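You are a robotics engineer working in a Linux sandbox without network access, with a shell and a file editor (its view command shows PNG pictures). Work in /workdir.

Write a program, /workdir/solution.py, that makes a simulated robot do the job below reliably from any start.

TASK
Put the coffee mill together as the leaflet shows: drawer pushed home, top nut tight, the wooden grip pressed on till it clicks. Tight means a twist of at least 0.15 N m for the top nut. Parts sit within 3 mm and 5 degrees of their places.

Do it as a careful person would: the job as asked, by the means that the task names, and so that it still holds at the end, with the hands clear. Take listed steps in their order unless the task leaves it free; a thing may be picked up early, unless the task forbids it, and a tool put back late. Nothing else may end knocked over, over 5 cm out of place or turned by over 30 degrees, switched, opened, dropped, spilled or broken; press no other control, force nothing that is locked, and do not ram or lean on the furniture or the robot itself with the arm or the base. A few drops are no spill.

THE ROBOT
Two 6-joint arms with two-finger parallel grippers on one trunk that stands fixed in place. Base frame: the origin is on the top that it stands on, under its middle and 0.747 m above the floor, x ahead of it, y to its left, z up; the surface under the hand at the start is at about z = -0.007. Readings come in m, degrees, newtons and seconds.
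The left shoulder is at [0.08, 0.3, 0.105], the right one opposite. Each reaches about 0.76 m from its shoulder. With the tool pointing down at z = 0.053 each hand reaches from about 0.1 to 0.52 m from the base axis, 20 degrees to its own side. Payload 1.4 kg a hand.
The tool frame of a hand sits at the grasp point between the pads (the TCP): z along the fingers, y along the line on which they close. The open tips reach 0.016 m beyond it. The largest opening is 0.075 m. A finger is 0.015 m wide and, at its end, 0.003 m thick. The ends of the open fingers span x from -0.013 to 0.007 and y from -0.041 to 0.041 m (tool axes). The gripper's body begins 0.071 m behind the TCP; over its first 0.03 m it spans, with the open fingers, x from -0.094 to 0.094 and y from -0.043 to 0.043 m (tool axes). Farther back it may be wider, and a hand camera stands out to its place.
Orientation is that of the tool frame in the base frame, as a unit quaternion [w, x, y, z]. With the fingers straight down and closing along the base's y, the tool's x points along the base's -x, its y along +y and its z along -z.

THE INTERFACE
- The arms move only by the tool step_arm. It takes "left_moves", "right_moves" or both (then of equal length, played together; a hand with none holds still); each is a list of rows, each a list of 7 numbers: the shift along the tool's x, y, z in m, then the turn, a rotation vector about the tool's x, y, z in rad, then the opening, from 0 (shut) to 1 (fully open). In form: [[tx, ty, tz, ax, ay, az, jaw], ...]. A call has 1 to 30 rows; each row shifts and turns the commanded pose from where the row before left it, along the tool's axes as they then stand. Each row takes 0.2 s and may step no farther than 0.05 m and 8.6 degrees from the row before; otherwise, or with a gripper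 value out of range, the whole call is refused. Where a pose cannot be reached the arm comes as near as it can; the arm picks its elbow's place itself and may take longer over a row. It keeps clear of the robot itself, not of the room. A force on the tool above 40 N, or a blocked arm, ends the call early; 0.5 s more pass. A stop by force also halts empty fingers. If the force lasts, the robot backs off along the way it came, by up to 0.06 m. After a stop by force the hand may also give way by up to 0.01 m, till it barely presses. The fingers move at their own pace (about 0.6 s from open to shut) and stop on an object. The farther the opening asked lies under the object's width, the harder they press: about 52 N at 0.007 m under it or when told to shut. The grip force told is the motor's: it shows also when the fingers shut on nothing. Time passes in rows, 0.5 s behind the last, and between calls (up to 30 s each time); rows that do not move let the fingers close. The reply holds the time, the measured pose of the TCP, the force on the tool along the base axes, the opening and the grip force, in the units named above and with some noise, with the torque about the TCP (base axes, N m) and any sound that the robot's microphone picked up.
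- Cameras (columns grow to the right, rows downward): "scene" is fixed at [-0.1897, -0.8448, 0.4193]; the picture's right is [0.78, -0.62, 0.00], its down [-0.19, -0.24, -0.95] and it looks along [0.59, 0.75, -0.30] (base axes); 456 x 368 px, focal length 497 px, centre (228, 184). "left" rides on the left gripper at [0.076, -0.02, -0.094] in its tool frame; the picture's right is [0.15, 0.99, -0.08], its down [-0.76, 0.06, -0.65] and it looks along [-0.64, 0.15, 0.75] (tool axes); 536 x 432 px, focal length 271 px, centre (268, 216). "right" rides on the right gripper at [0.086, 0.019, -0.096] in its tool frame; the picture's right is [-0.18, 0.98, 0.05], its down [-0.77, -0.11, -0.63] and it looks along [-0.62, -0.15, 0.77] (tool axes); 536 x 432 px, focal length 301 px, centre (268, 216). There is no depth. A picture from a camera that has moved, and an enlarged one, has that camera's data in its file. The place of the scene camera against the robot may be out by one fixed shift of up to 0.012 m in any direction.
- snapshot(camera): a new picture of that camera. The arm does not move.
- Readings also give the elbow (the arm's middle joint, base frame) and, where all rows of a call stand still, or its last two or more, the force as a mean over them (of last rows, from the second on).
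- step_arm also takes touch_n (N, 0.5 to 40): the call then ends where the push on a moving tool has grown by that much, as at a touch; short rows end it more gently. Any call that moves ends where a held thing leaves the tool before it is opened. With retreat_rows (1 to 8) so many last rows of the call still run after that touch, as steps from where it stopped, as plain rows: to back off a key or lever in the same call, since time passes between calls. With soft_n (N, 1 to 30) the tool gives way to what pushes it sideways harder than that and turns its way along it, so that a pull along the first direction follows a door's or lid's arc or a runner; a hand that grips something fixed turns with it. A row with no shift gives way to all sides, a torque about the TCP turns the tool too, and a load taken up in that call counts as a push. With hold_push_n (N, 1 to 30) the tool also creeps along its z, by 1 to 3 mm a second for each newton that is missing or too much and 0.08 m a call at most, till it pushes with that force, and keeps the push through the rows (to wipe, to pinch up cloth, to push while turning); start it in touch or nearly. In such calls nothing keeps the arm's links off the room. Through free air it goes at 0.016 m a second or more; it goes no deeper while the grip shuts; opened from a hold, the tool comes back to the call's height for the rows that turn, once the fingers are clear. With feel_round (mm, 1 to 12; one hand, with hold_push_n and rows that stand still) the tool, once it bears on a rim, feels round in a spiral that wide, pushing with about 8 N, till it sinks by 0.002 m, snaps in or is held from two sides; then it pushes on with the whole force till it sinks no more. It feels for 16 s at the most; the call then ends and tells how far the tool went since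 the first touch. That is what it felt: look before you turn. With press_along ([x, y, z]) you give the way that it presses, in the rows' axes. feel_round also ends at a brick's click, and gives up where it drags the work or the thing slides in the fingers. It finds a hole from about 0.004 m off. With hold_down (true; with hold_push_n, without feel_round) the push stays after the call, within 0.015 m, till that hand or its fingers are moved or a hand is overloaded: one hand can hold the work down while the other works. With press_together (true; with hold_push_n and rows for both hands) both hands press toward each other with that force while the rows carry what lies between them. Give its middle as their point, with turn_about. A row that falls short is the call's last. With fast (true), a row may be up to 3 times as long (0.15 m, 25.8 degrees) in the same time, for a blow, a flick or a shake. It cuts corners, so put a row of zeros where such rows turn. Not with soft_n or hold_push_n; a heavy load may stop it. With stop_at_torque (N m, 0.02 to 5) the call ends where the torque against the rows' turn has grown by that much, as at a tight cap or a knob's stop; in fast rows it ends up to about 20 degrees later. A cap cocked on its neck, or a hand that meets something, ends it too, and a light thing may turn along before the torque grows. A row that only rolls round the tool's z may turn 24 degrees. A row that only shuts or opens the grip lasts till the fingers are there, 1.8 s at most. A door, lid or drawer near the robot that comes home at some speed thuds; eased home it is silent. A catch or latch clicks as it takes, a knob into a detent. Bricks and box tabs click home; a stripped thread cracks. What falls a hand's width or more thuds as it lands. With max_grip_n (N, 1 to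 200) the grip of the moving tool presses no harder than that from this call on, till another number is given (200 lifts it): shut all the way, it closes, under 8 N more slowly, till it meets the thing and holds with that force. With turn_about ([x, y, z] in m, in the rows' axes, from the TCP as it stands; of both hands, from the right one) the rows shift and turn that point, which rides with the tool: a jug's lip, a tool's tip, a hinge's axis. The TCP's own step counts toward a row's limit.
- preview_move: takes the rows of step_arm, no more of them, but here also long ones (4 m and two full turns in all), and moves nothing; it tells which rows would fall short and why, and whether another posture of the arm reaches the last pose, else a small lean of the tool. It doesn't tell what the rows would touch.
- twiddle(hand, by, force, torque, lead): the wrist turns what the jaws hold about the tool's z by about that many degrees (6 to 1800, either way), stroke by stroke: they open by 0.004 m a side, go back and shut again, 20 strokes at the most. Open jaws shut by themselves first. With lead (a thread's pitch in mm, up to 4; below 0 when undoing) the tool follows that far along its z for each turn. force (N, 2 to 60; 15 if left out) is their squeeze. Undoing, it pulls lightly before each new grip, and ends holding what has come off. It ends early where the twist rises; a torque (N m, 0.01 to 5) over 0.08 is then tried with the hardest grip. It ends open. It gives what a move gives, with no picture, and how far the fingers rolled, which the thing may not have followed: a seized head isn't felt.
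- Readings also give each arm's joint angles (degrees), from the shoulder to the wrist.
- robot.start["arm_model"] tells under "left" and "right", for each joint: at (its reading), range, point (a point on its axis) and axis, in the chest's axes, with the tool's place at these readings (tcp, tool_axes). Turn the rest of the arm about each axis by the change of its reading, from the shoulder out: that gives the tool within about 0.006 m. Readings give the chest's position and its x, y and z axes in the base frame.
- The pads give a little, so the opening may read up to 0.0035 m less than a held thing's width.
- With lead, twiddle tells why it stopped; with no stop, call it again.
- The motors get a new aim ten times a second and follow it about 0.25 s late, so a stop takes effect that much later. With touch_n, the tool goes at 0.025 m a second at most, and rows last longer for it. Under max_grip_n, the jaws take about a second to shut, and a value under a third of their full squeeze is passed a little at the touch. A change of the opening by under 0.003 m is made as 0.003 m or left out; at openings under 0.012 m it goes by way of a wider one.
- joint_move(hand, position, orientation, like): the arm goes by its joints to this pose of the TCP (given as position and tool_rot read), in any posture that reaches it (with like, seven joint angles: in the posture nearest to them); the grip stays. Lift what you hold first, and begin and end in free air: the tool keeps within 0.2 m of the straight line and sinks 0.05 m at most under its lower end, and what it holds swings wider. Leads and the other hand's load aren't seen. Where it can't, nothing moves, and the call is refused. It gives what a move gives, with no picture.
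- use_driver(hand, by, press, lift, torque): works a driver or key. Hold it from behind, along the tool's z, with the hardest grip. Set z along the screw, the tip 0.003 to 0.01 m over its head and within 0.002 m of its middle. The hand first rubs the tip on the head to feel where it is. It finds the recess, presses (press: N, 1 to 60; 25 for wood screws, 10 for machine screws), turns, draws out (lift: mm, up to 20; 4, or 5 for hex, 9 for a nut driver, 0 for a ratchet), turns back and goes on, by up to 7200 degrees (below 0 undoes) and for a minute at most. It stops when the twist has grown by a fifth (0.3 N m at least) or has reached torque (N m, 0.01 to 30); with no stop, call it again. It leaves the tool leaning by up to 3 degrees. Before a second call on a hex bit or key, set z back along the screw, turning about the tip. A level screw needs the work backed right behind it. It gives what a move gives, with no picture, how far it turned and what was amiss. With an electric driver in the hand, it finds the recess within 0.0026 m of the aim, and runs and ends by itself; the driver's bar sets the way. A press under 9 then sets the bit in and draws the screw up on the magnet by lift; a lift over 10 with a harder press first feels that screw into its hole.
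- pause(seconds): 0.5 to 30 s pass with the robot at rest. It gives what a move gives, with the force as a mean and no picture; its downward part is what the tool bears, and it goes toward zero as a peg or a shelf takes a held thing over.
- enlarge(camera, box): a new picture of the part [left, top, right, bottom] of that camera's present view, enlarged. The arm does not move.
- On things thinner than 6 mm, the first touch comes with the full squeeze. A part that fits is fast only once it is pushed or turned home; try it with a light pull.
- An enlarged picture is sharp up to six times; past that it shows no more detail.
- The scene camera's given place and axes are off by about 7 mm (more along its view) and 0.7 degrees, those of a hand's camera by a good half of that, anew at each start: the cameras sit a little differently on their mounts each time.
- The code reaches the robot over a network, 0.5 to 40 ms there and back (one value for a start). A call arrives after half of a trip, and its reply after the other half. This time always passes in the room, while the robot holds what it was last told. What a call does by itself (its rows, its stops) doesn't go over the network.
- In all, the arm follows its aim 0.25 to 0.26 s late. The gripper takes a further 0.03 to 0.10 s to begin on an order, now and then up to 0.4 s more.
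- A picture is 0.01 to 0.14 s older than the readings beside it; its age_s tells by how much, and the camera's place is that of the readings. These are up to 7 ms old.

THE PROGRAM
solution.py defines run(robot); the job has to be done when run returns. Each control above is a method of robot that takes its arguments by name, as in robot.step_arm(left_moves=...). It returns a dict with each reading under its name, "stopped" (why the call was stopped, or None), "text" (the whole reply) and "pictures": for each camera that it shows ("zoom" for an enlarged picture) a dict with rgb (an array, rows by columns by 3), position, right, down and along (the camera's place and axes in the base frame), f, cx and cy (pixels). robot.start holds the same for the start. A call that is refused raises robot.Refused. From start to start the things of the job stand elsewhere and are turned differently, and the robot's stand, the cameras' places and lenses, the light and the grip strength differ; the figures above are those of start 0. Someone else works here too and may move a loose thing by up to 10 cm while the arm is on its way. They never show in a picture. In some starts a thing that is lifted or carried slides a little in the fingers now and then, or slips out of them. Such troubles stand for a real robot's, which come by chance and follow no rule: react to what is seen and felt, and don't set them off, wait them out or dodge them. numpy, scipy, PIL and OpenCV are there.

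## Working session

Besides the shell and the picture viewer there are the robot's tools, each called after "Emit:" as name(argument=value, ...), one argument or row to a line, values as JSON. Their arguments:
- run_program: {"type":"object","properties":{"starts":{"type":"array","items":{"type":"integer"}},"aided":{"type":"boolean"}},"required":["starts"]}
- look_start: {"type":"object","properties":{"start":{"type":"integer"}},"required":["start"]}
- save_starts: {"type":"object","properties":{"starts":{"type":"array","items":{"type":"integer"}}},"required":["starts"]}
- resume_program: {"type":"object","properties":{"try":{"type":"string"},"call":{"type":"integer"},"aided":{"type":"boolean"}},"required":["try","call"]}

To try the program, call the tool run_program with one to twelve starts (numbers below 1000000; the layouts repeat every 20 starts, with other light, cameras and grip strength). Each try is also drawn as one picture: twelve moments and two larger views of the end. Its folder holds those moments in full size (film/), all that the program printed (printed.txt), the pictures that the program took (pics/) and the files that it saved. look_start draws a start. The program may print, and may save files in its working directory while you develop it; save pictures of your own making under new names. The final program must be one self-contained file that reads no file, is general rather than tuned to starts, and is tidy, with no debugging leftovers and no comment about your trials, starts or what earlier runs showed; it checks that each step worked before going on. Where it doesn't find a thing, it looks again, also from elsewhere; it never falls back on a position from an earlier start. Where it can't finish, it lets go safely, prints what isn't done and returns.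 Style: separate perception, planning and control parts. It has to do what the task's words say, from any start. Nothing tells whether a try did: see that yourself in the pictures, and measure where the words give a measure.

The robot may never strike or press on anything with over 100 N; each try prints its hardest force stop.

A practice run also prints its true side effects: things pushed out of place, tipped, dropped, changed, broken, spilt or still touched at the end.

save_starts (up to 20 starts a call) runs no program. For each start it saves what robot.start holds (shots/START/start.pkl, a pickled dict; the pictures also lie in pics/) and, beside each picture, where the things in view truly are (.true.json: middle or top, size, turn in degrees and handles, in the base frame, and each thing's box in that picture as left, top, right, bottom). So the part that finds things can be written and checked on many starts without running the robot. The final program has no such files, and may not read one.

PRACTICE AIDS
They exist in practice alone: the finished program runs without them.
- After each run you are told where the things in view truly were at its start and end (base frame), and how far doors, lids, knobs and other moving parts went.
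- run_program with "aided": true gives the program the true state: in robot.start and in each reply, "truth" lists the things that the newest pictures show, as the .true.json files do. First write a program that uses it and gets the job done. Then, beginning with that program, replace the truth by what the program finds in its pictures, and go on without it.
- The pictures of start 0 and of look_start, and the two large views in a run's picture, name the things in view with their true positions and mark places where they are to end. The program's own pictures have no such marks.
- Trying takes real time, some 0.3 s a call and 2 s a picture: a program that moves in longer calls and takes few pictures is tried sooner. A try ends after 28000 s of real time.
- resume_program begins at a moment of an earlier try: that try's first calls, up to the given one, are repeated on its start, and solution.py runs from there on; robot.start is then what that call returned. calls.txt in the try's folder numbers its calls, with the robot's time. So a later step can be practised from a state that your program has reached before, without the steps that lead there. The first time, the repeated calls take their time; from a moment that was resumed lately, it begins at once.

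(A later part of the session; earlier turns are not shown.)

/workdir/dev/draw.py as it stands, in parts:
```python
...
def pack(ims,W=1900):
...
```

View /workdir/runs/040_start107/film.png

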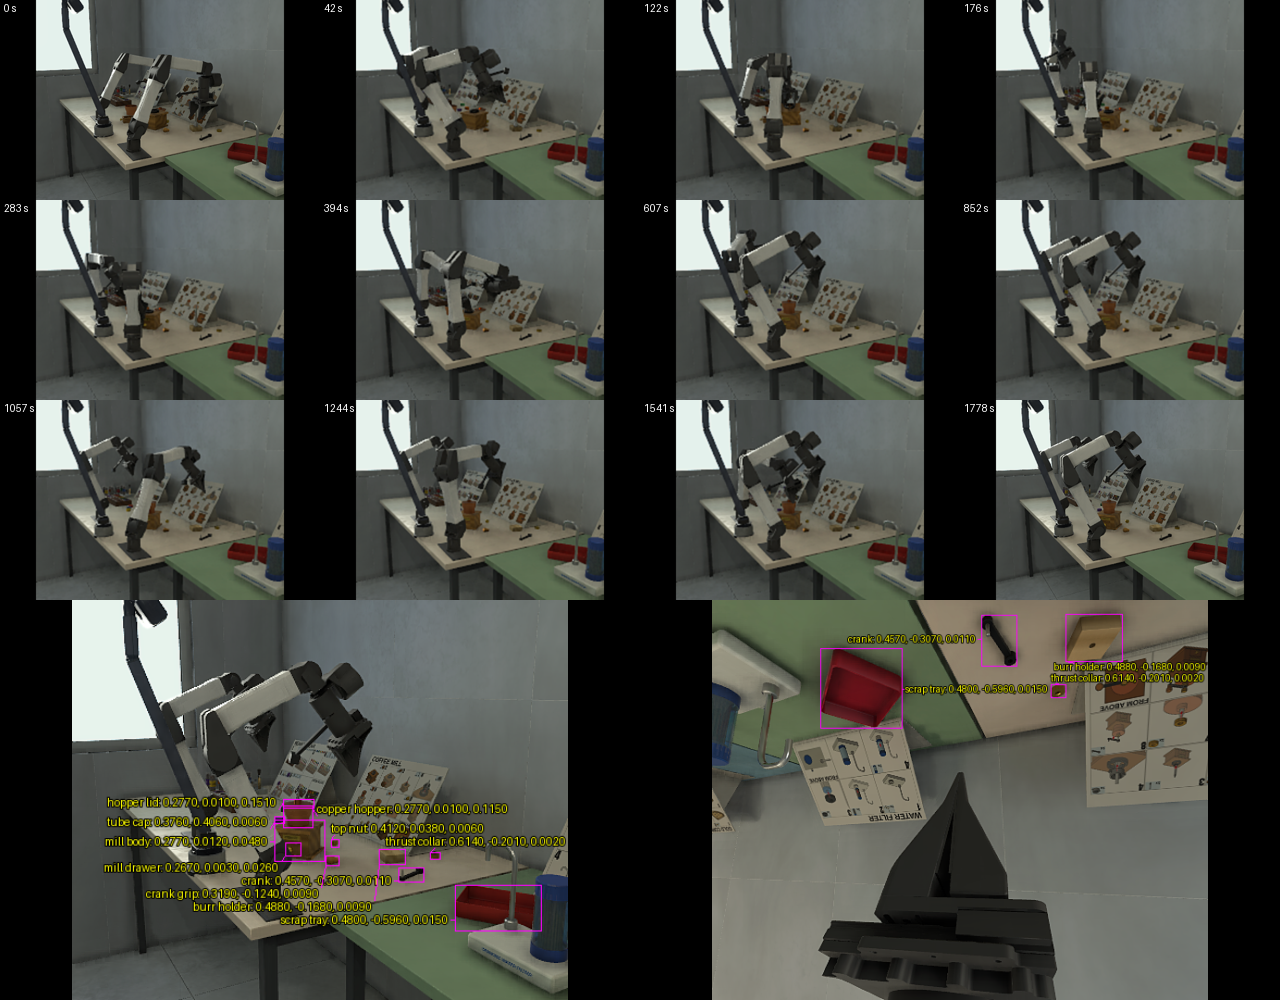

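View /workdir/runs/040_start108/film.png

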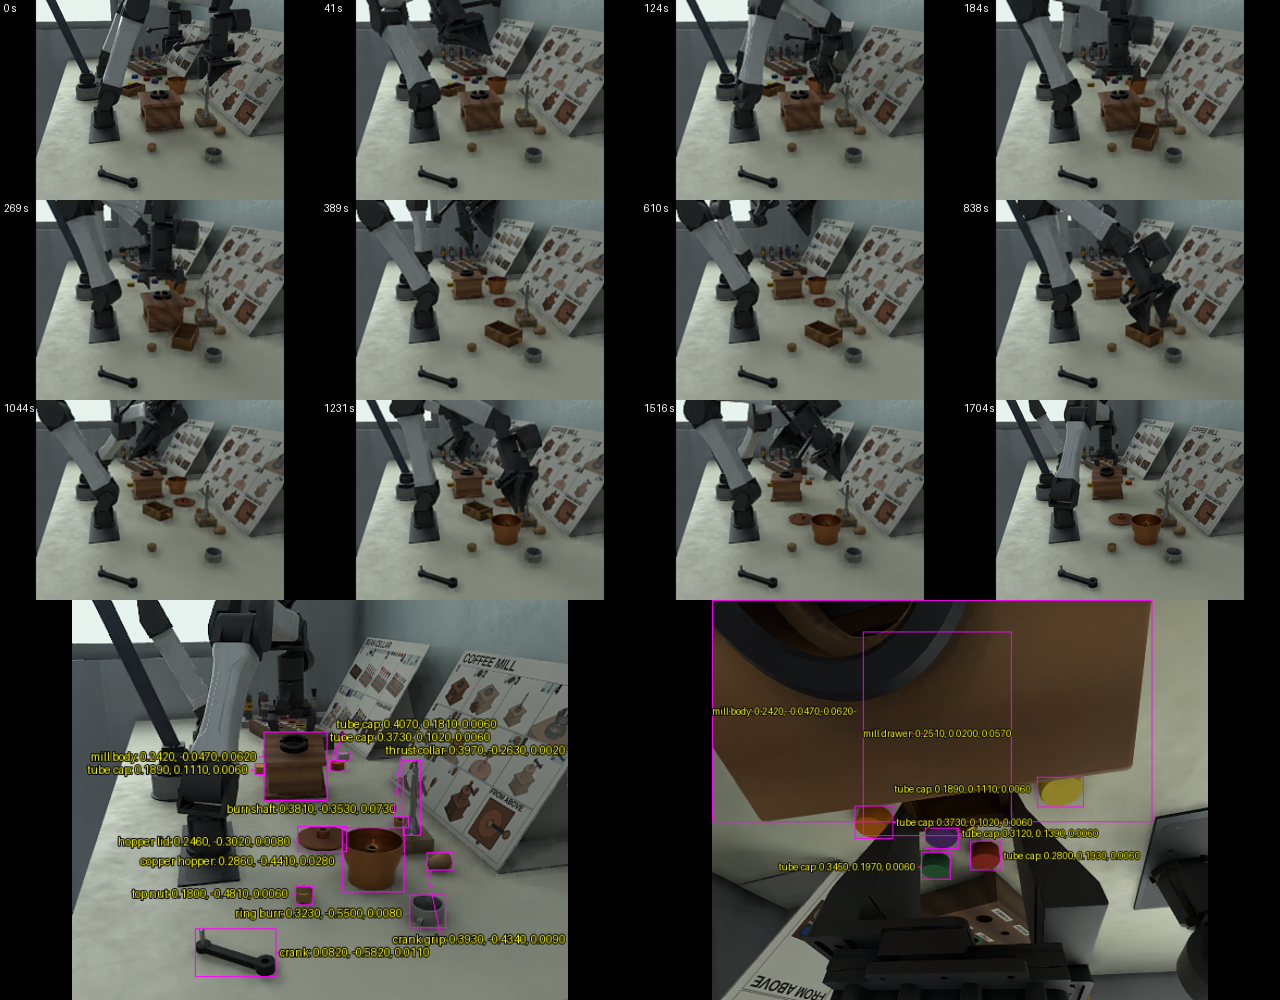

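```bash
cd /workdir && cp solution.py tmp/fallback_040.py && ./st "until='tighten',attempts=5" && cat dev/harness.py
```

```text
"""dev only: logging, overlays, checkpoints"""
import sys,os,pickle,time,traceback,copy,glob
import lib,draw,aid
from lib import *
np.set_printoptions(precision=1,suppress=True,linewidth=200)
P=None; LOG=None
class Proxy:
    def __init__(s,robot,n=0): s.r=robot; s.n=n; s.start=robot.start; s.Refused=robot.Refused; s.truth={}; s.t=0; s.last=robot.start; s.note(robot.start)
    def note(s,r):
        s.t=r.get('t',s.t)
        for t in r.get('truth',[]):
            o=s.truth.get(t['name'])
            if o and LOG and t['name'] in aid.NAMES.values() and o['foot_top_z'][0]<.012 and abs(t['foot_top_z'][0]-o['foot_top_z'][0])<.0015 and abs(t['foot_top_z'][0]-s.truth.get('mill body',t)['foot_top_z'][0])<.002 and norm(np.subtract(t['centre'],o['centre']))>.012: dbg('MOVED',t['name'],o['centre'],t['centre'],o['yaw'],t['yaw'])
            s.truth[t['name'] if t['name'] not in('tube cap','leaflet') else (t['name'],*np.round(t['centre'],2))]=t
    def __getattr__(s,name):
        if name.startswith('__'): raise AttributeError(name)
        def f(**k):
            s.n+=1
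            r=getattr(s.r,name)(**k); s.note(r); s.last=r
            odd=[l for l in r['text'].split('\n') if l.strip() and not l.startswith(('t:','left_','right_','chest','truth','left joints allow','right joints allow'))]
            if name not in('snapshot','enlarge') and odd and odd!=['Done.']: dbg('TEXT',' | '.join(odd)[:400],level=2)
            return r
        return f
NFIT=[0]; KEEP=os.environ.get('KEEP',1)
def fmt(x): return '%.2f'%x if isinstance(x,(float,np.floating)) else str(x)
def dbg(*a,level=1):
    line='%d %.0fs '%(P.n,P.t)+' '.join(map(fmt,a))
    LOG.write(line+'\n'); LOG.flush()
    if level<1: print(line)
def dbg_state(rig,paths):
    for arm,p in paths.items():
        r=rig.reply; T=arm.tool
        dbg('  ',arm.side[0],'at',T[:3,3]/MM,'miss',(T[:3,3]-arm.pose_at(p[-1])[:3,3])/MM,'dq',(arm.q-p[-1])/DEG,''.join('-0+'[int(s)+1] for s in arm.sense),'F',np.array(r[arm.side+'_ft_force']),'gap %.1f'%(arm.gap/MM),level=3)
def name_of(b): return next((n for n,s in SHAPES.items() if s is b.shape),'x')
def dbg_fit(fit):
    NFIT[0]+=1; tag='f%04d_%d_%s'%(P.n,NFIT[0],'_'.join(name_of(b) for b in fit.bodies[:2]))
    dbg('fit',tag,' '.join('%s %.2f'%(name_of(b),fit.support(b)) for b in fit.bodies),'|',*[(fit.state*fit.spread)[6*k:6*k+6]/[MM,MM,MM,DEG,DEG,DEG] for k in range(min(4,len(fit.freedoms)))],level=2)
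    if len(fit.views)<=5:
        cv2.imwrite(tag+'.jpg',draw.pack([draw.overlay(fit,v) for v in fit.views],1700)[...,::-1],[cv2.IMWRITE_JPEG_QUALITY,90])
class Pk(pickle.Pickler):
    def persistent_id(s,o):
        if isinstance(o,Proxy): return 'robot'
        if isinstance(o,Shape): return next((n for n,x in SHAPES.items() if x is o),None)
class Un(pickle.Unpickler):
    def persistent_load(s,i): return P if i=='robot' else SHAPES[i]
def _vs(self): return {**self.__dict__,'cache':{}}
lib.View.__getstate__=_vs
def dbg_mark(job,name):
    dbg('MARK',name,level=1); job.count=getattr(job,'count',-1)+1 if job.title==name else 0; job.title=name
    Pk(open('ck_%04d.pkl'%P.n,'wb')).dump((job,P.truth,{k:v for k,v in P.start.items()}))
def rel(name,ref='mill'):
    """true pose of a part against the mill, from the truth (mm, deg)"""
    if not P.truth: return ''
    t,m=P.truth[aid.NAMES[name]],P.truth[aid.NAMES[ref]]; M=aid.truth_body(ref,m,m['size'][2]/.103)
    return 'TRUE %s c=%s yaw %.0f tilt %.0f z %s'%(name,apply(inverse(M.pose),t['centre'])/MM,wrap(t['yaw']-m['yaw'],360),t.get('tilt',0),(np.array(t['foot_top_z'])-m['foot_top_z'][0])/MM)
def begin(robot,resume=None):
    global P,LOG
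    P=Proxy(robot,resume[1] if resume else 0); LOG=open('log.txt','w')
    lib.dbg,lib.dbg_fit,lib.dbg_state,lib.dbg_mark,lib.dbg_true=dbg,dbg_fit,dbg_state,dbg_mark,rel
    if not hasattr(lib,'_patched'): draw.patch(lib); lib._patched=1
    if resume:
        job,P.truth,P.start=Un(open(glob.glob('/workdir/runs/%03d*/ck_%04d.pkl'%resume if isinstance(resume[0],int) else '/workdir/runs/%s/ck_%04d.pkl'%resume)[0],'rb')).load()
        return P,job
    return P,None
```

Emit:
run_program(
  starts=[107,108,109,110,111,112],
  aided=true,
)

```text
start 107: the program ran to its end; ended at 719 s after 380 calls; force stops 0; side effects: none; picture: runs/041_start107/film.png
truly, at the start (base frame, m): mill body middle [0.307, 0.004, 0.048], turned 113.0 degrees; mill drawer middle [0.207, 0.168, 0.014], turned -102.0 degrees; burr shaft middle [0.488, -0.168, 0.072], turned 68.0 degrees; ring burr middle [0.389, 0.221, 0.007], turned 63.0 degrees; copper hopper middle [0.287, 0.345, 0.027], turned 92.0 degrees; hopper lid middle [0.521, 0.355, 0.008], turned -163.0 degrees; thrust collar middle [0.592, -0.248, 0.002], turned -60.0 degrees; crank middle [0.457, -0.307, 0.011], turned -160.0 degrees; top nut middle [0.412, 0.038, 0.006], turned 18.0 degrees; crank grip middle [0.319, -0.124, 0.009], turned 2.0 degrees; tube cap middle [0.376, 0.406, 0.006], turned -44.0 degrees; tube cap middle [0.446, 0.432, 0.006], turned -79.0 degrees; burr holder middle [0.488, -0.168, 0.009], turned -103.0 degrees; tube cap middle [0.303, 0.44, 0.006], turned -87.0 degrees; tube cap middle [0.517, 0.468, 0.006], turned -81.0 degrees; tube cap middle [0.328, 0.5, 0.006], turned -80.0 degrees
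truly, at the end (base frame, m): mill body middle [0.278, 0.009, 0.048], turned -46.0 degrees; mill drawer middle [0.269, 0.0, 0.026], turned -46.0 degrees; burr shaft middle [0.488, -0.168, 0.072], turned 68.0 degrees; ring burr middle [0.389, 0.221, 0.007], turned 63.0 degrees; copper hopper middle [0.287, 0.345, 0.027], turned 92.0 degrees; hopper lid middle [0.521, 0.355, 0.008], turned -163.0 degrees; thrust collar middle [0.592, -0.248, 0.002], turned -60.0 degrees; crank middle [0.457, -0.307, 0.011], turned -160.0 degrees; top nut middle [0.412, 0.038, 0.006], turned 18.0 degrees; crank grip middle [0.319, -0.124, 0.009], turned 2.0 degrees; burr holder middle [0.488, -0.168, 0.009], turned -103.0 degrees; tube cap middle [0.376, 0.406, 0.006], turned -44.0 degrees; tube cap middle [0.446, 0.432, 0.006], turned -79.0 degrees
To put the drawer in: an arm was stopped in row 4 (left hand): the held thing left the tool; the commanded pose is now the measured one.
To push the drawer home: an arm was stopped short.
To push the drawer home: an arm was stopped short.
To push the drawer home: an arm was stopped short.
To push the drawer home: an arm was stopped short.
To push the drawer home: an arm was stopped short.
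GAVE UP push the drawer home it didn't work in 5 attempts
380 calls 664s

start 108: the program ran to its end; ended at 495 s after 287 calls; force stops 0; side effects: cm drawer is still touched; picture: runs/041_start108/film.png
truly, at the start (base frame, m): mill body middle [0.237, -0.314, 0.049], turned -89.0 degrees; mill drawer middle [0.194, 0.008, 0.015], turned 127.0 degrees; burr shaft middle [0.381, -0.353, 0.073], turned 108.0 degrees; ring burr middle [0.323, -0.55, 0.008], turned 47.0 degrees; copper hopper middle [0.378, -0.025, 0.028], turned 158.0 degrees; hopper lid middle [0.301, -0.133, 0.008], turned -150.0 degrees; thrust collar middle [0.397, -0.263, 0.002], turned -60.0 degrees; crank middle [0.082, -0.582, 0.011], turned 143.0 degrees; top nut middle [0.18, -0.481, 0.006], turned 48.0 degrees; crank grip middle [0.393, -0.434, 0.009], turned -117.0 degrees; burr holder middle [0.381, -0.353, 0.009], turned -94.0 degrees; tube cap middle [0.345, 0.197, 0.006], turned -87.0 degrees; tube cap middle [0.407, 0.181, 0.006], turned -114.0 degrees; leaflet middle [0.567, -0.243, 0.139], turned -89.0 degrees; leaflet middle [0.554, 0.388, 0.139], turned -87.0 degrees; dose stand middle [0.302, 0.41, 0.018], turned -75.0 degrees
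truly, at the end (base frame, m): mill body middle [0.247, -0.026, 0.06], turned 178.0 degrees; mill drawer middle [0.248, 0.044, 0.053], turned 179.0 degrees; burr shaft middle [0.381, -0.353, 0.073], turned 108.0 degrees; ring burr middle [0.323, -0.55, 0.008], turned 47.0 degrees; copper hopper middle [0.378, -0.025, 0.028], turned 158.0 degrees; hopper lid middle [0.369, -0.166, 0.008], turned 0.0 degrees; thrust collar middle [0.397, -0.263, 0.002], turned -60.0 degrees; crank middle [0.082, -0.582, 0.011], turned 143.0 degrees; top nut middle [0.18, -0.481, 0.006], turned 48.0 degrees; crank grip middle [0.393, -0.434, 0.009], turned -117.0 degrees; tube cap middle [0.189, 0.111, 0.006], turned -129.0 degrees; tube cap middle [0.312, 0.139, 0.006], turned -73.0 degrees; tube cap middle [0.28, 0.193, 0.006], turned -87.0 degrees; tube cap middle [0.373, 0.102, 0.006], turned -31.0 degrees; tube cap middle [0.225, 0.252, 0.006], turned -32.0 degrees; tube cap middle [0.407, 0.181, 0.006], turned -114.0 degrees
To put the drawer in: an arm was stopped in row 4 (right hand): the held thing left the tool; the commanded pose is now the measured one.
To put the drawer in: the mill has shifted.
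To push the drawer home: the drawer isn't where it was.
To push the drawer home: the drawer doesn't show in the hand as it should.
To push the drawer home: no free way for the right arm.
To push the drawer home: no free way for the right arm.
To push the drawer home: no free way for the right arm.
GAVE UP push the drawer home it didn't work in 5 attempts
287 calls 628s

start 109: the program ran to its end; ended at 419 s after 270 calls; force stops 0; side effects: cm drawer is still touched; picture: runs/041_start109/film.png
truly, at the start (base frame, m): mill body middle [0.401, 0.08, 0.053], turned -85.0 degrees; mill drawer middle [0.467, 0.376, 0.018], turned 150.0 degrees; burr shaft middle [0.341, -0.17, 0.078], turned -139.0 degrees; ring burr middle [0.379, -0.357, 0.01], turned -163.0 degrees; copper hopper middle [0.326, 0.242, 0.031], turned 99.0 degrees; hopper lid middle [0.148, 0.062, 0.011], turned 112.0 degrees; thrust collar middle [0.165, -0.197, 0.005], turned -177.0 degrees; crank middle [0.309, -0.084, 0.014], turned 33.0 degrees; top nut middle [0.218, -0.184, 0.009], turned -152.0 degrees; crank grip middle [0.49, -0.27, 0.012], turned 14.0 degrees; tube cap middle [0.378, 0.408, 0.008], turned -94.0 degrees; burr holder middle [0.341, -0.17, 0.012], turned -98.0 degrees; tube cap middle [0.346, 0.502, 0.008], turned -127.0 degrees; tube cap middle [0.469, 0.505, 0.008], turned -47.0 degrees; tube cap middle [0.403, 0.526, 0.008], turned -118.0 degrees; tube cap middle [0.203, 0.509, 0.008], turned -62.0 degrees
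truly, at the end (base frame, m): mill body middle [0.331, 0.003, 0.053], turned -53.0 degrees; mill drawer middle [0.24, -0.065, 0.031], turned -58.0 degrees; burr shaft middle [0.341, -0.17, 0.078], turned -139.0 degrees; copper hopper middle [0.326, 0.242, 0.031], turned 99.0 degrees; hopper lid middle [0.148, 0.062, 0.011], turned 112.0 degrees; thrust collar middle [0.165, -0.197, 0.005], turned -177.0 degrees; crank middle [0.301, -0.283, 0.014], turned -1.0 degrees; top nut middle [0.218, -0.184, 0.009], turned -152.0 degrees; crank grip middle [0.49, -0.27, 0.012], turned 14.0 degrees; burr holder middle [0.341, -0.17, 0.012], turned -98.0 degrees; scrap tray middle [0.374, -0.58, 0.016], turned -81.0 degrees; leaflet middle [0.601, 0.033, 0.137], turned -93.0 degrees
To put the drawer in: the mill has shifted.
To put the drawer in: the mill has shifted.
To put the drawer in: the drawer is stuck.
To put the drawer in: the mill has shifted.
To put the drawer in: the drawer is stuck.
GAVE UP put the drawer in it didn't work in 5 attempts
270 calls 535s

start 110: the program ran to its end; ended at 756 s after 589 calls; force stops 0; side effects: cm lid is still touched; picture: runs/041_start110/film.png
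truly, at the start (base frame, m): mill body middle [0.222, -0.033, 0.049], turned 34.0 degrees; mill drawer middle [0.437, 0.103, 0.015], turned 75.0 degrees; burr shaft middle [0.407, -0.221, 0.073], turned -177.0 degrees; ring burr middle [0.247, -0.257, 0.008], turned -39.0 degrees; copper hopper middle [0.355, 0.269, 0.028], turned -8.0 degrees; hopper lid middle [0.412, -0.047, 0.009], turned -59.0 degrees; thrust collar middle [0.372, -0.435, 0.003], turned -170.0 degrees; crank middle [0.439, -0.388, 0.011], turned -129.0 degrees; top nut middle [0.372, -0.104, 0.007], turned 168.0 degrees; crank grip middle [0.413, -0.132, 0.01], turned 70.0 degrees; tube cap middle [0.432, 0.357, 0.006], turned -91.0 degrees; tube cap middle [0.357, 0.357, 0.006], turned -75.0 degrees; burr holder middle [0.407, -0.221, 0.01], turned -68.0 degrees; tube cap middle [0.513, 0.337, 0.006], turned -83.0 degrees; tube cap middle [0.302, 0.424, 0.006], turned -69.0 degrees; tube cap middle [0.458, 0.444, 0.006], turned -105.0 degrees
truly, at the end (base frame, m): mill body middle [0.264, 0.034, 0.049], turned -47.0 degrees; burr shaft middle [0.264, 0.034, 0.127], turned -63.0 degrees; ring burr middle [0.263, 0.034, 0.098], turned 133.0 degrees; copper hopper middle [0.264, 0.034, 0.118], turned -27.0 degrees; hopper lid middle [0.265, 0.035, 0.158], turned -29.0 degrees; thrust collar middle [0.372, -0.435, 0.003], turned -170.0 degrees; crank middle [0.439, -0.388, 0.011], turned -129.0 degrees; top nut middle [0.372, -0.104, 0.007], turned 168.0 degrees; crank grip middle [0.419, -0.133, 0.01], turned 6.0 degrees; burr holder middle [0.411, -0.22, 0.01], turned -68.0 degrees; tube cap middle [0.245, 0.333, 0.006], turned -80.0 degrees; leaflet middle [0.615, -0.083, 0.121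], turned -92.0 degrees; tube cap middle [0.357, 0.357, 0.006], turned -75.0 degrees; tube cap middle [0.432, 0.357, 0.006], turned -91.0 degrees; tube cap middle [0.234, 0.419, 0.006], turned -124.0 degrees; tube cap middle [0.302, 0.424, 0.006], turned -69.0 degrees
To put the shaft on: the mill has shifted.
To put the lid on: the lid doesn't go down.
To put the lid on: the lid doesn't go down.
To put the lid on: the lid doesn't go down.
To put the lid on: the lid doesn't go down.
To put the lid on: the lid doesn't go down.
GAVE UP put the lid on it didn't work in 5 attempts
589 calls 953s

start 111: the program ran to its end; ended at 796 s after 440 calls; force stops 0; side effects: cm drawer is still touched; picture: runs/041_start111/film.png
truly, at the start (base frame, m): mill body middle [0.446, 0.024, 0.047], turned 155.0 degrees; mill drawer middle [0.217, 0.274, 0.013], turned -37.0 degrees; burr shaft middle [0.47, -0.125, 0.071], turned -91.0 degrees; ring burr middle [0.363, -0.354, 0.006], turned 98.0 degrees; copper hopper middle [0.199, 0.118, 0.026], turned -112.0 degrees; hopper lid middle [0.412, 0.177, 0.007], turned 100.0 degrees; thrust collar middle [0.366, -0.21, 0.001], turned 42.0 degrees; crank middle [0.614, -0.268, 0.01], turned 85.0 degrees; top nut middle [0.424, -0.177, 0.005], turned 110.0 degrees; crank grip middle [0.319, -0.123, 0.008], turned 59.0 degrees; tube cap middle [0.353, 0.347, 0.005], turned -66.0 degrees; tube cap middle [0.416, 0.406, 0.005], turned -103.0 degrees; tube cap middle [0.476, 0.425, 0.005], turned -71.0 degrees; burr holder middle [0.47, -0.125, 0.008], turned -92.0 degrees; tube cap middle [0.337, 0.492, 0.005], turned -117.0 degrees; tube cap middle [0.397, 0.516, 0.005], turned -103.0 degrees
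truly, at the end (base frame, m): mill body middle [0.305, 0.003, 0.047], turned -56.0 degrees; mill drawer middle [0.261, 0.32, 0.257], turned 95.0 degrees; burr shaft middle [0.476, -0.127, 0.071], turned -62.0 degrees; ring burr middle [0.363, -0.354, 0.006], turned 98.0 degrees; copper hopper middle [0.199, 0.118, 0.026], turned -112.0 degrees; hopper lid middle [0.412, 0.177, 0.007], turned 100.0 degrees; thrust collar middle [0.366, -0.21, 0.001], turned 42.0 degrees; crank middle [0.614, -0.268, 0.01], turned 85.0 degrees; top nut middle [0.424, -0.177, 0.005], turned 110.0 degrees; crank grip middle [0.319, -0.123, 0.008], turned 59.0 degrees; tube cap middle [0.353, 0.347, 0.005], turned -66.0 degrees; tube cap middle [0.235, 0.399, 0.005], turned -32.0 degrees; tube cap middle [0.416, 0.406, 0.005], turned -103.0 degrees; tube cap middle [0.22, 0.524, 0.005], turned -124.0 degrees; tube cap middle [0.476, 0.425, 0.005], turned -71.0 degrees; tube cap middle [0.397, 0.516, 0.005], turned -103.0 degrees
To put the drawer in: an arm was stopped in row 1 (left hand): the held thing left the tool; the commanded pose is now the measured one.
To put the drawer in: the drawer is stuck.
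To put the drawer in: the mill has shifted.
To put the drawer in: can't find the holder.
To put the drawer in: can't find the holder.
GAVE UP put the drawer in it didn't work in 5 attempts
440 calls 904s

start 112: the program ran to its end; ended at 1212 s after 709 calls; force stops 0; side effects: none; picture: runs/041_start112/film.png
truly, at the start (base frame, m): mill body middle [0.395, -0.044, 0.053], turned -92.0 degrees; mill drawer middle [0.15, 0.056, 0.018], turned -176.0 degrees; burr shaft middle [0.381, -0.255, 0.077], turned 14.0 degrees; ring burr middle [0.364, -0.39, 0.01], turned -51.0 degrees; copper hopper middle [0.405, 0.253, 0.031], turned -19.0 degrees; hopper lid middle [0.382, 0.11, 0.011], turned -29.0 degrees; thrust collar middle [0.304, 0.003, 0.005], turned 118.0 degrees; crank middle [0.256, -0.143, 0.014], turned 151.0 degrees; top nut middle [0.364, -0.152, 0.009], turned 127.0 degrees; crank grip middle [0.519, -0.322, 0.012], turned -124.0 degrees; tube cap middle [0.403, 0.338, 0.008], turned -95.0 degrees; burr holder middle [0.381, -0.255, 0.012], turned -104.0 degrees; tube cap middle [0.479, 0.322, 0.008], turned -102.0 degrees; tube cap middle [0.399, 0.404, 0.008], turned -95.0 degrees; tube cap middle [0.463, 0.399, 0.008], turned -95.0 degrees; tube cap middle [0.302, 0.409, 0.008], turned -106.0 degrees
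truly, at the end (base frame, m): mill body middle [0.307, -0.004, 0.053], turned -165.0 degrees; mill drawer middle [0.303, 0.009, 0.029], turned -165.0 degrees; burr shaft middle [0.306, -0.004, 0.132], turned 77.0 degrees; ring burr middle [0.428, -0.289, 0.021], turned 94.0 degrees; copper hopper middle [0.405, 0.253, 0.031], turned -19.0 degrees; hopper lid middle [0.389, 0.138, 0.011], turned 0.0 degrees; thrust collar middle [0.148, -0.081, 0.005], turned 56.0 degrees; crank middle [0.256, -0.143, 0.014], turned 151.0 degrees; top nut middle [0.364, -0.152, 0.009], turned 127.0 degrees; crank grip middle [0.519, -0.322, 0.012], turned -124.0 degrees; burr holder middle [0.382, -0.253, 0.012], turned -103.0 degrees; leaflet middle [0.609, -0.039, 0.125], turned -93.0 degrees; scrap tray middle [0.416, -0.676, 0.018], turned -151.0 degrees
To put the ring on: an arm was stopped in row 9 (right hand): the held thing left the tool; the commanded pose is now the measured one.
To put the ring on: can't find the ring.
To put the ring on: can't find the ring.
To put the ring on: the ring isn't where it was.
To put the ring on: can't find the ring.
GAVE UP put the ring on it didn't work in 5 attempts
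709 calls 1019s
```

```bash
cd /workdir && ./sm 041 | cut -c1-700
```

```text
041_start107 
 74 millL 2.9 
 99 drawerL 3.3 !!108 an arm was stopped in row 4 (left hand): the held thing left the tool; 
 134 drawerL 3.2 
 161 drawerR 1.2 o109 o104 o92 o70 o36 o36 {right hand out of reach, approached as far as the arm can: row 3 (row 3: the arm would meet the robot's body; short by 0.005 m and 1.0 degrees)} !!208 an arm was stopped short o36 {right hand out of reach, approached as far as the arm can: row 1 (row 1: the arm would meet the robot's body; short by 0.01 m and 1.0 degrees)} !!215 an arm was stopped short o36 {right hand out of reach, approached as far as the arm can: row 1 (row 1: the arm would meet the robot's body; short by 0.007 m and 1.0 degrees)} !!222 an arm was stopped short o36 {right hand out of reach, approached as far as the arm can: row 18 (row 18: the arm would meet the robot's body; sh
 low 
041_start108 
 74 lidR 1.8 
 101 drawerR 4.7 !!109 an arm was stopped in row 4 (right hand): the held thing left the tool 
 138 drawerR 4.7 
 161 millR 0.3 !!164 the mill has shifted 
 170 millR 1.7 
 196 drawerR 2.3 o109 o103 o93 o73 o47 !!255 the drawer isn't where it was 
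 264 drawerR 10.9 !!277 the drawer doesn't show in the hand as it should !!281 no free way for the right arm !!284 no free way for the right arm !!287 no free way for the right arm
 low 101:mill 0.45, 255:drawer 0.29, 277:drawer 0.35
041_start109 <73 MOVED mill body 0.401 0.08 0.053 0.421 0.142 0.053 -85.00 -87.00> 
 74 crankR 2.4 !!100 the mill has shifted !!104 the mill has shifted 
 108 millL 0.6 
 132 drawerL 4.7 
 157 drawerL 1.5 o106 o104 o94 o87 !!190 the drawer is stuck !!240 the mill has shifted o107 o106 o93 o85 !!270 the drawer is stuck
 low 100:mill 0.47
041_start110 
 74 millL 0.5 
 100 drawerL 1.4 o113 o105 o91 o71 o45 o44 o-10 !!177 the mill has shifted 
 181 shaftR 0.0 s0.6 P(1. 0.7 0.9) 
 216 ringR 1.8 s0.6 P(0.6 -0. 0.1) 
 265 hopperL 0.0 s0.2 P(0.3 0.2 0.4) 
 307 lidR 0.6 s3.1 s4.8 s4.6 s4.4 !!366 the lid doesn't go down s4.7 s4.4 s4.6 s4.2 !!417 the lid doesn't go down s5.0 s5.1 s4.4 s5.1 !!458 the lid doesn't go down s4.7 s4.6 s4.3 s4.7 !!546 the lid doesn't go down s4.8 s5.3 s5.3 s5.1 !!589 the lid doesn't go down
 low 
041_start111 
 74 millR 3.0 <95 MOVED mill body 0.294 0.011 0.072 0.3 -0.001 0.056 -60.00 -60.00> 
 106 drawerL 2.9 !!117 an arm was stopped in row 1 (left hand): the held thing left the tool; 
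 146 drawerL 1.9 o107 o103 o97 o97 o97 o85 !!237 the drawer is stuck !!243 the mill has shifted !!383 can't find the holder !!440 can't find the holder
 low 259:collar 0.26, 273:collar 0.15, 298:nut 0.35, 300:ring 0.40
041_start112 
 74 lidL 2.4 
 102 collarR 2.5 
 127 millR 0.7 
 155 drawerL 0.2 o110 o104 o91 o71 o36 o36 o-1 
 216 shaftR 0.0 s0.5 P(0.5 0.6 0.2) 
 252 ringR 2.5 !!264 an arm was stopped in row 9 (right hand): the held thing left the tool !!382 can't find the ring !!498 can't find the ring 
 585 ringR 9.6 !!593 the ring isn't where it was !!709 can't find the ring
 low 382:ring 0.36, 498:ring 0.44, 562:ring 0.47, 588:ring 0.35, 593:ring 0.32, 709:ring 0.34
```

```bash
cd /workdir && for x in "107 103 109" "108 104 110" "111 111 118" "112 258 265"; do set -- $x; echo == $1; awk -v n=$2 -v m=$3 '$1>=n && $1<=m' runs/041_start$1/log.txt | grep -E " at |gap [0-9.]+ [0-9]|TEXT" | sed -E 's/  */ /g; s/dq \[[^]]*\]//' | cut -c1-170; done; grep -E "^ *(10[4-9]) " runs/041_start107/calls.txt | cut -c1-150; awk '$1>=240 && $1<=262' runs/038_start0/log.txt | grep -E "TROUBLE" ; grep TROUBLE runs/038_start0/log.txt
```

```text
== 107
103 151s l at [163.3 181.6 39.7] miss [-0.4 2.7 -0.1]  -++--- F [2.6 1.2 2.8] gap 71.3
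106 152s l at [161.8 179.7 36.8] miss [-0.9 0.6 0.9]  00+-+0 F [ 0. -1.2 2.8] gap 71.3
107 154s l at [160.9 178.5 36.7] miss [-0.9 -1.2 -0.1]  000000 F [2.8 0. 0.5] gap 55.6
107 154s gap 55.60 55.64
108 156s TEXT stopped in row 4 (left hand): the held thing left the tool; the commanded pose is now the measured one
109 157s l at [162.2 178.3 67.4] miss [ 0.1 -0. 0.1]  000000 F [-1.1 0.6 -1.2] gap 0.0
== 108
105 156s r at [223. 23.6 41.1] miss [-0.1 -1.6 0.6]  -++-0+ F [-1.5 1.1 1.9] gap 75.0
108 159s r at [222. 26.2 36.6] miss [0. 0. 0.]  000000 F [-0.3 0.8 0.4] gap 56.4
108 159s gap 56.40 56.68
109 161s TEXT stopped in row 4 (right hand): the held thing left the tool; the commanded pose is now the measured one
110 162s l at [ 362.4 -133.6 380. ] miss [0.1 0.1 0. ]  000000 F [-1.4 1.9 -2.5] gap 0.0
== 111
114 173s l at [188.6 250.6 36.1] miss [-0. -0.4 0.2]  000000 F [2. 0.8 0.7] gap 55.5
114 173s gap 55.50 55.72
115 174s l at [191.7 249.8 68.1] miss [ 3.1 -0.8 1.2]  0--+00 F [-0.8 -1.8 -4.3] gap 55.5
117 177s TEXT stopped in row 1 (left hand): the held thing left the tool; the commanded pose is now the measured one
118 178s l at [191.7 249.3 70.3] miss [ 0. -0.1 -0.1]  000000 F [-1.2 1.1 0.2] gap 0.0
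== 112
261 334s r at [ 356.1 -384. 32.7] miss [-0.1 0.1 -0.1]  000000 F [-1.2 -0.6 -0.5] gap 41.4
261 334s gap 41.40 42.26
262 336s r at [ 358. -384.3 61.7] miss [ 1.8 -0.3 -1.4]  0--+00 F [-0.5 -0.9 -3.6] gap 41.4
264 340s TEXT stopped in row 9 (right hand): the held thing left the tool; the commanded pose is now the measured one
265 340s l at [344. 153.4 144.5] miss [0. 0. 0.]  000000 F [-2. 0. -0.6] gap 0.0
104 150.9 s enlarge
105 150.9 s enlarge
106 152.0 s step_arm
107 153.8 s step_arm
108 156.0 s step_arm
109 156.9 s step_arm
86 124s TROUBLE an arm was stopped in row 6 (right hand): the held thing left the tool; the commanded pose is now the measured one
```

```bash
cd /workdir && W=230 ./ev 041_109 165 191 'fit|trim' | grep -v MARK; awk '$1>=178 && $1<=191' runs/041_start109/log.txt | grep " at " | sed -E 's/  */ /g; s/dq \[[^]]*\]//' | cut -c1-150
```

```text
166 fit f0166_23_drawer drawer .86 | [-.3 -.7 .5 .1 -.5 -.5]
169 fit f0169_24_drawer_mill drawer .85 mill .70 | [.3 .2 .1 .4 .3 -.1] [.8 1.8 -1.4 -.1 -.4 0] [.7 -1.2 -.8 0 0 .6]
172 fit f0172_25_drawer_mill drawer .90 mill .69 | [.1 0 .1 -.3 .1 0] [1.1 1.6 -.7 -.1 -.1 -.1] [.4 .3 .2 0 0 -.4]
172 out 105.83 TRUE drawer c=[2.6 -126.3 33.] yaw 0 tilt 0 z [14. 51.]
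172 trim 0 [1.7 .9 .9 -.2 0 -.5]
173 trim 1 [-.8 1.5 -.6 0 .7 -.5]
174 trim 2 [.6 1.3 .1 -.2 .2 .1]
175 trim 3 [.1 .2 -.3 -.3 .4 -.3]
177 fit f0177_26_drawer_mill drawer .88 mill .71 | [0 0 -.1 .2 -.1 .1] [.9 .9 -.5 -.1 -.1 -.2] [-.3 .1 0 0 0 -.2]
177 out 103.80 TRUE drawer c=[1.9 -123.5 33.] yaw 0 tilt 1 z [14. 52.]
177 trim 0 [3.2 1.7 -.6 -.5 .5 -.5]
178 trim 1 [-1.9 0 .2 -.3 .1 -.7]
179 trim 2 [-1.2 -2. -.3 -.7 0 -.7]
180 trim 3 [-.4 -.2 -.2 -.7 0 0]
180 trim 0 [3.6 2.1 -.2 -.7 0 0]
181 trim 1 [0 -.1 .2 -.6 -.2 -.4]
181 trim 0 [1.8 .9 -3.2 -.6 -.2 -.4]
182 trim 1 [0 1.5 -.8 -.5 .1 -.1]
183 trim 0 [2.2 2.3 .8 -.4 -.3 -.5]
184 trim 1 [1.7 2. 1. -.6 -.3 0]
187 fit f0187_27_drawer_mill drawer .86 mill .59 | [-.2 0 0 .1 .1 -.2] [1.9 1.9 -.9 -.1 -.2 -.1] [.6 .8 .2 0 0 0]
187 out 94.36 TRUE drawer c=[3.6 -114.2 30] yaw 0 tilt 1 z [11. 49.]
190 fit f0190_28_drawer_mill drawer .77 mill .25 | [0 0 .1 .5 -1.2 -.4] [2.2 1.4 -1. 0 0 -.1] [.7 -.2 .8 0 0 .2]
190 out 86.68 70 TRUE drawer c=[0 -112.2 31.] yaw -5 tilt 1 z [11. 51.]
190 TROUBLE the drawer is stuck
188 260s l at [201.5 -68.9 49.4] miss [-11.8 -11. 0.1]  +-+-0+ F [-1. -7.5 1.7] gap 58.7
191 261s l at [201.9 -69.3 49. ] miss [ 0.5 -0.4 -0.4]  000000 F [-0.2 0.7 -1.2] gap 58.7
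```

```bash
cd /workdir && cat tmp/ov.py; ls runs/041_start109/f01[789]*
```

```text
import sys,glob,cv2,numpy as np
sys.path.insert(0,'/workdir/dev'); import draw
run=sorted(glob.glob('/workdir/runs/%s*'%sys.argv[1].replace('_','_start')))[0]
ims=[cv2.imread(f) for c in sys.argv[2:] for f in sorted(glob.glob('%s/f%04d_*.jpg'%(run,int(c))))]
cv2.imwrite('/workdir/tmp/m.png',draw.pack(ims,1650))
runs/041_start109/f0172_25_drawer_mill.jpg
runs/041_start109/f0177_26_drawer_mill.jpg
runs/041_start109/f0187_27_drawer_mill.jpg
runs/041_start109/f0190_28_drawer_mill.jpg
```

```bash
cd /workdir && ./py tmp/ov.py 041_109 177 187 190
```

```text
(no output)
```

View /workdir/tmp/m.png

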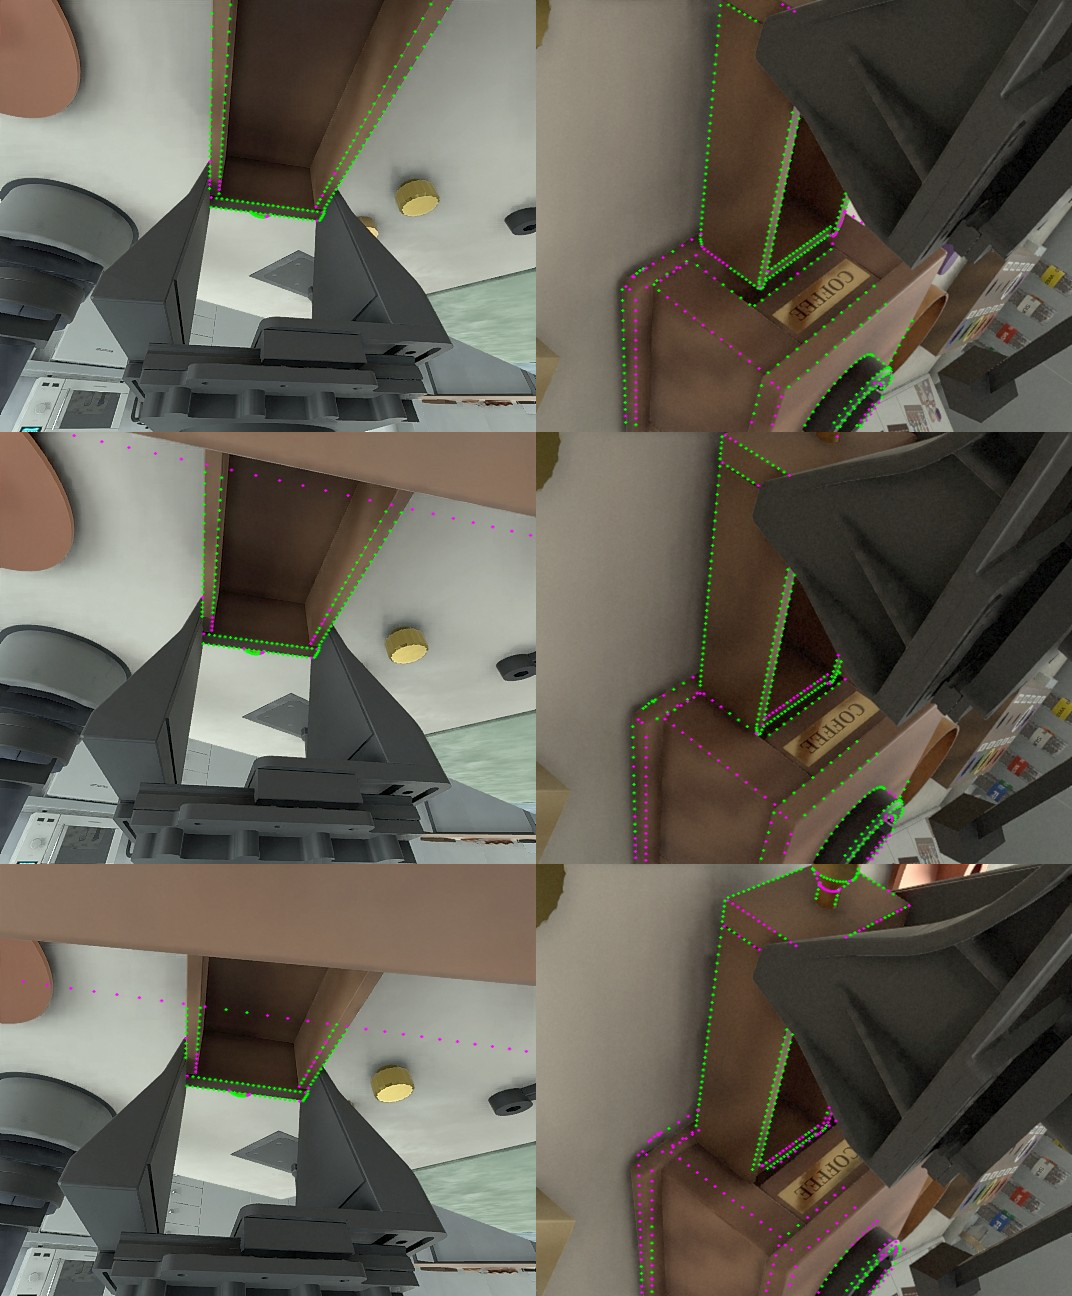

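```bash
cd /workdir && for s in 107 108 110 111 112; do echo == $s; ./ev 041_$s 0 999 | grep -E " out " | head -8 | cut -c1-100; done; ls runs/041_start111/f0[12]*drawer_mill* runs/041_start108/f02[2-6]*  runs/041_start110/f01[2-7]* | xargs -n1 basename | tr '\n' ' '
```

```text
== 107
179 out 109.19 TRUE drawer c=[-1.4 -120 32.5] yaw -1 tilt 1 z [15. 52.]
184 out 103.81 TRUE drawer c=[-.1 -115.8 31.5] yaw 0 tilt 1 z [13. 50]
194 out 92.03 TRUE drawer c=[1.1 -104.4 28.5] yaw 0 tilt 0 z [11. 47.]
197 out 69.57 70 TRUE drawer c=[0 -82.5 28.5] yaw 0 tilt 0 z [11. 46.]
200 out 35.69 35.00 TRUE drawer c=[.9 -48.6 28.5] yaw 0 tilt 0 z [11. 46.]
207 out 35.62 TRUE drawer c=[.2 -49.3 28.5] yaw 1 tilt 0 z [11. 46.]
208 TEXT right hand out of reach, approached as far as the arm can: row 3 (row 3: the arm would meet
214 out 35.95 TRUE drawer c=[.2 -49.3 28.5] yaw 1 tilt 0 z [11. 46.]
== 108
217 out 108.71 TRUE drawer c=[1.1 -122. 32.5] yaw 0 tilt 0 z [15. 51.]
222 out 103.18 TRUE drawer c=[-.9 -117.1 31.5] yaw 0 tilt 1 z [13. 50]
242 out 92.84 TRUE drawer c=[1.9 -107. 28.5] yaw 0 tilt 1 z [10 47.]
245 out 73.08 70 TRUE drawer c=[1.5 -87. 28.5] yaw 1 tilt 0 z [12. 47.]
248 out 47.31 45.00 TRUE drawer c=[1.1 -61. 28.5] yaw 1 tilt 0 z [12. 47.]
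== 110
116 out 112.91 TRUE drawer c=[-.6 -127.8 32.5] yaw -1 tilt 0 z [15. 50]
130 out 104.97 TRUE drawer c=[-.7 -119.3 31.5] yaw -1 tilt 1 z [12. 50]
149 out 90.93 TRUE drawer c=[-1. -105.1 30.5] yaw -1 tilt 1 z [11. 48.]
152 out 71.12 70 TRUE drawer c=[-.6 -84.6 29.5] yaw 0 tilt 1 z [11. 47.]
155 out 45.06 40.00 TRUE drawer c=[-.4 -58.5 30.5] yaw 0 tilt 1 z [11. 48.]
162 out 44.42 TRUE drawer c=[-.3 -62.7 27.5] yaw 0 tilt 12 z [-1. 56.]
175 out -9.65 TRUE drawer c=[.5 -14.6 29.5] yaw 0 tilt 0 z [11. 46.]
== 111
164 out 106.67 TRUE drawer c=[2.7 -118.4 30.5] yaw 0 tilt 2 z [12. 49.]
167 out 102.92 TRUE drawer c=[4.2 -115.8 30.5] yaw 0 tilt 2 z [12. 51.]
176 out 96.74 TRUE drawer c=[4.6 -109.1 29.5] yaw 0 tilt 2 z [11. 49.]
196 out 96.66 TRUE drawer c=[4.6 -109.1 29.5] yaw 0 tilt 2 z [11. 49.]
216 out 96.58 TRUE drawer c=[4.6 -109.1 29.5] yaw 0 tilt 2 z [11. 49.]
237 out 84.90 70 TRUE drawer c=[-.9 -105.8 28.5] yaw -6 tilt 0 z [11. 46.]
== 112
173 out 109.75 TRUE drawer c=[0 -126.4 32.] yaw 0 tilt 1 z [13. 51.]
177 out 103.79 TRUE drawer c=[.4 -121.3 33.] yaw 1 tilt 1 z [14. 51.]
186 out 90.74 TRUE drawer c=[.8 -108. 30] yaw 1 tilt 0 z [11. 48.]
189 out 71.41 70 TRUE drawer c=[.9 -88.3 30] yaw 0 tilt 1 z [11. 49.]
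192 out 36.06 35.00 TRUE drawer c=[.6 -50.9 30] yaw 1 tilt 0 z [12. 48.]
199 out 36.32 TRUE drawer c=[.6 -50.9 29.] yaw 1 tilt 0 z [11. 47.]
213 out -.70 TRUE drawer c=[.5 -12.6 29.] yaw 0 tilt 0 z [11. 47.]
f0222_31_drawer_mill.jpg f0242_32_drawer_mill.jpg f0245_33_drawer_mill.jpg f0248_34_drawer_mill.jpg f0255_35_drawer_mill.jpg f0261_36_drawer_mill.jpg f0264_37_mill.jpg f0267_38_drawer.jpg f0130_13_drawer_mill.jpg f0149_14_drawer_mill.jpg f0152_15_drawer_mill.jpg f0155_16_drawer_mill.jpg f0162_17_drawer_mill.jpg f0166_18_drawer_mill.jpg f0175_19_drawer_mill.jpg f0177_20_mill.jpg f0161_16_drawer_mill.jpg f0164_17_drawer_mill.jpg f0167_18_drawer_mill.jpg f0176_19_drawer_mill.jpg f0196_20_drawer_mill.jpg f0216_21_drawer_mill.jpg f0237_22_drawer_mill.jpg 
```

```bash
cd /workdir && cat > tmp/ov2.py <<'EOF'
import sys,glob,cv2,numpy as np
sys.path.insert(0,'/workdir/dev'); import draw
ims=[]
for a in sys.argv[1:]:
    if '_' in a: run=sorted(glob.glob('/workdir/runs/%s*'%a.replace('_','_start')))[0]
    else: ims+=[cv2.imread(f) for f in sorted(glob.glob('%s/f%04d_*.jpg'%(run,int(a))))]
im=draw.pack(ims,2160); s=min(1,1500/im.shape[1])
cv2.imwrite('/workdir/tmp/m.png',cv2.resize(im,None,fx=s,fy=s,interpolation=cv2.INTER_AREA))
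EOF
mv tmp/ov2.py tmp/ov.py; ./py tmp/ov.py 041_111 167 176 041_108 248 255 041_110 162 166 175 177
```

```text
(no output)
```

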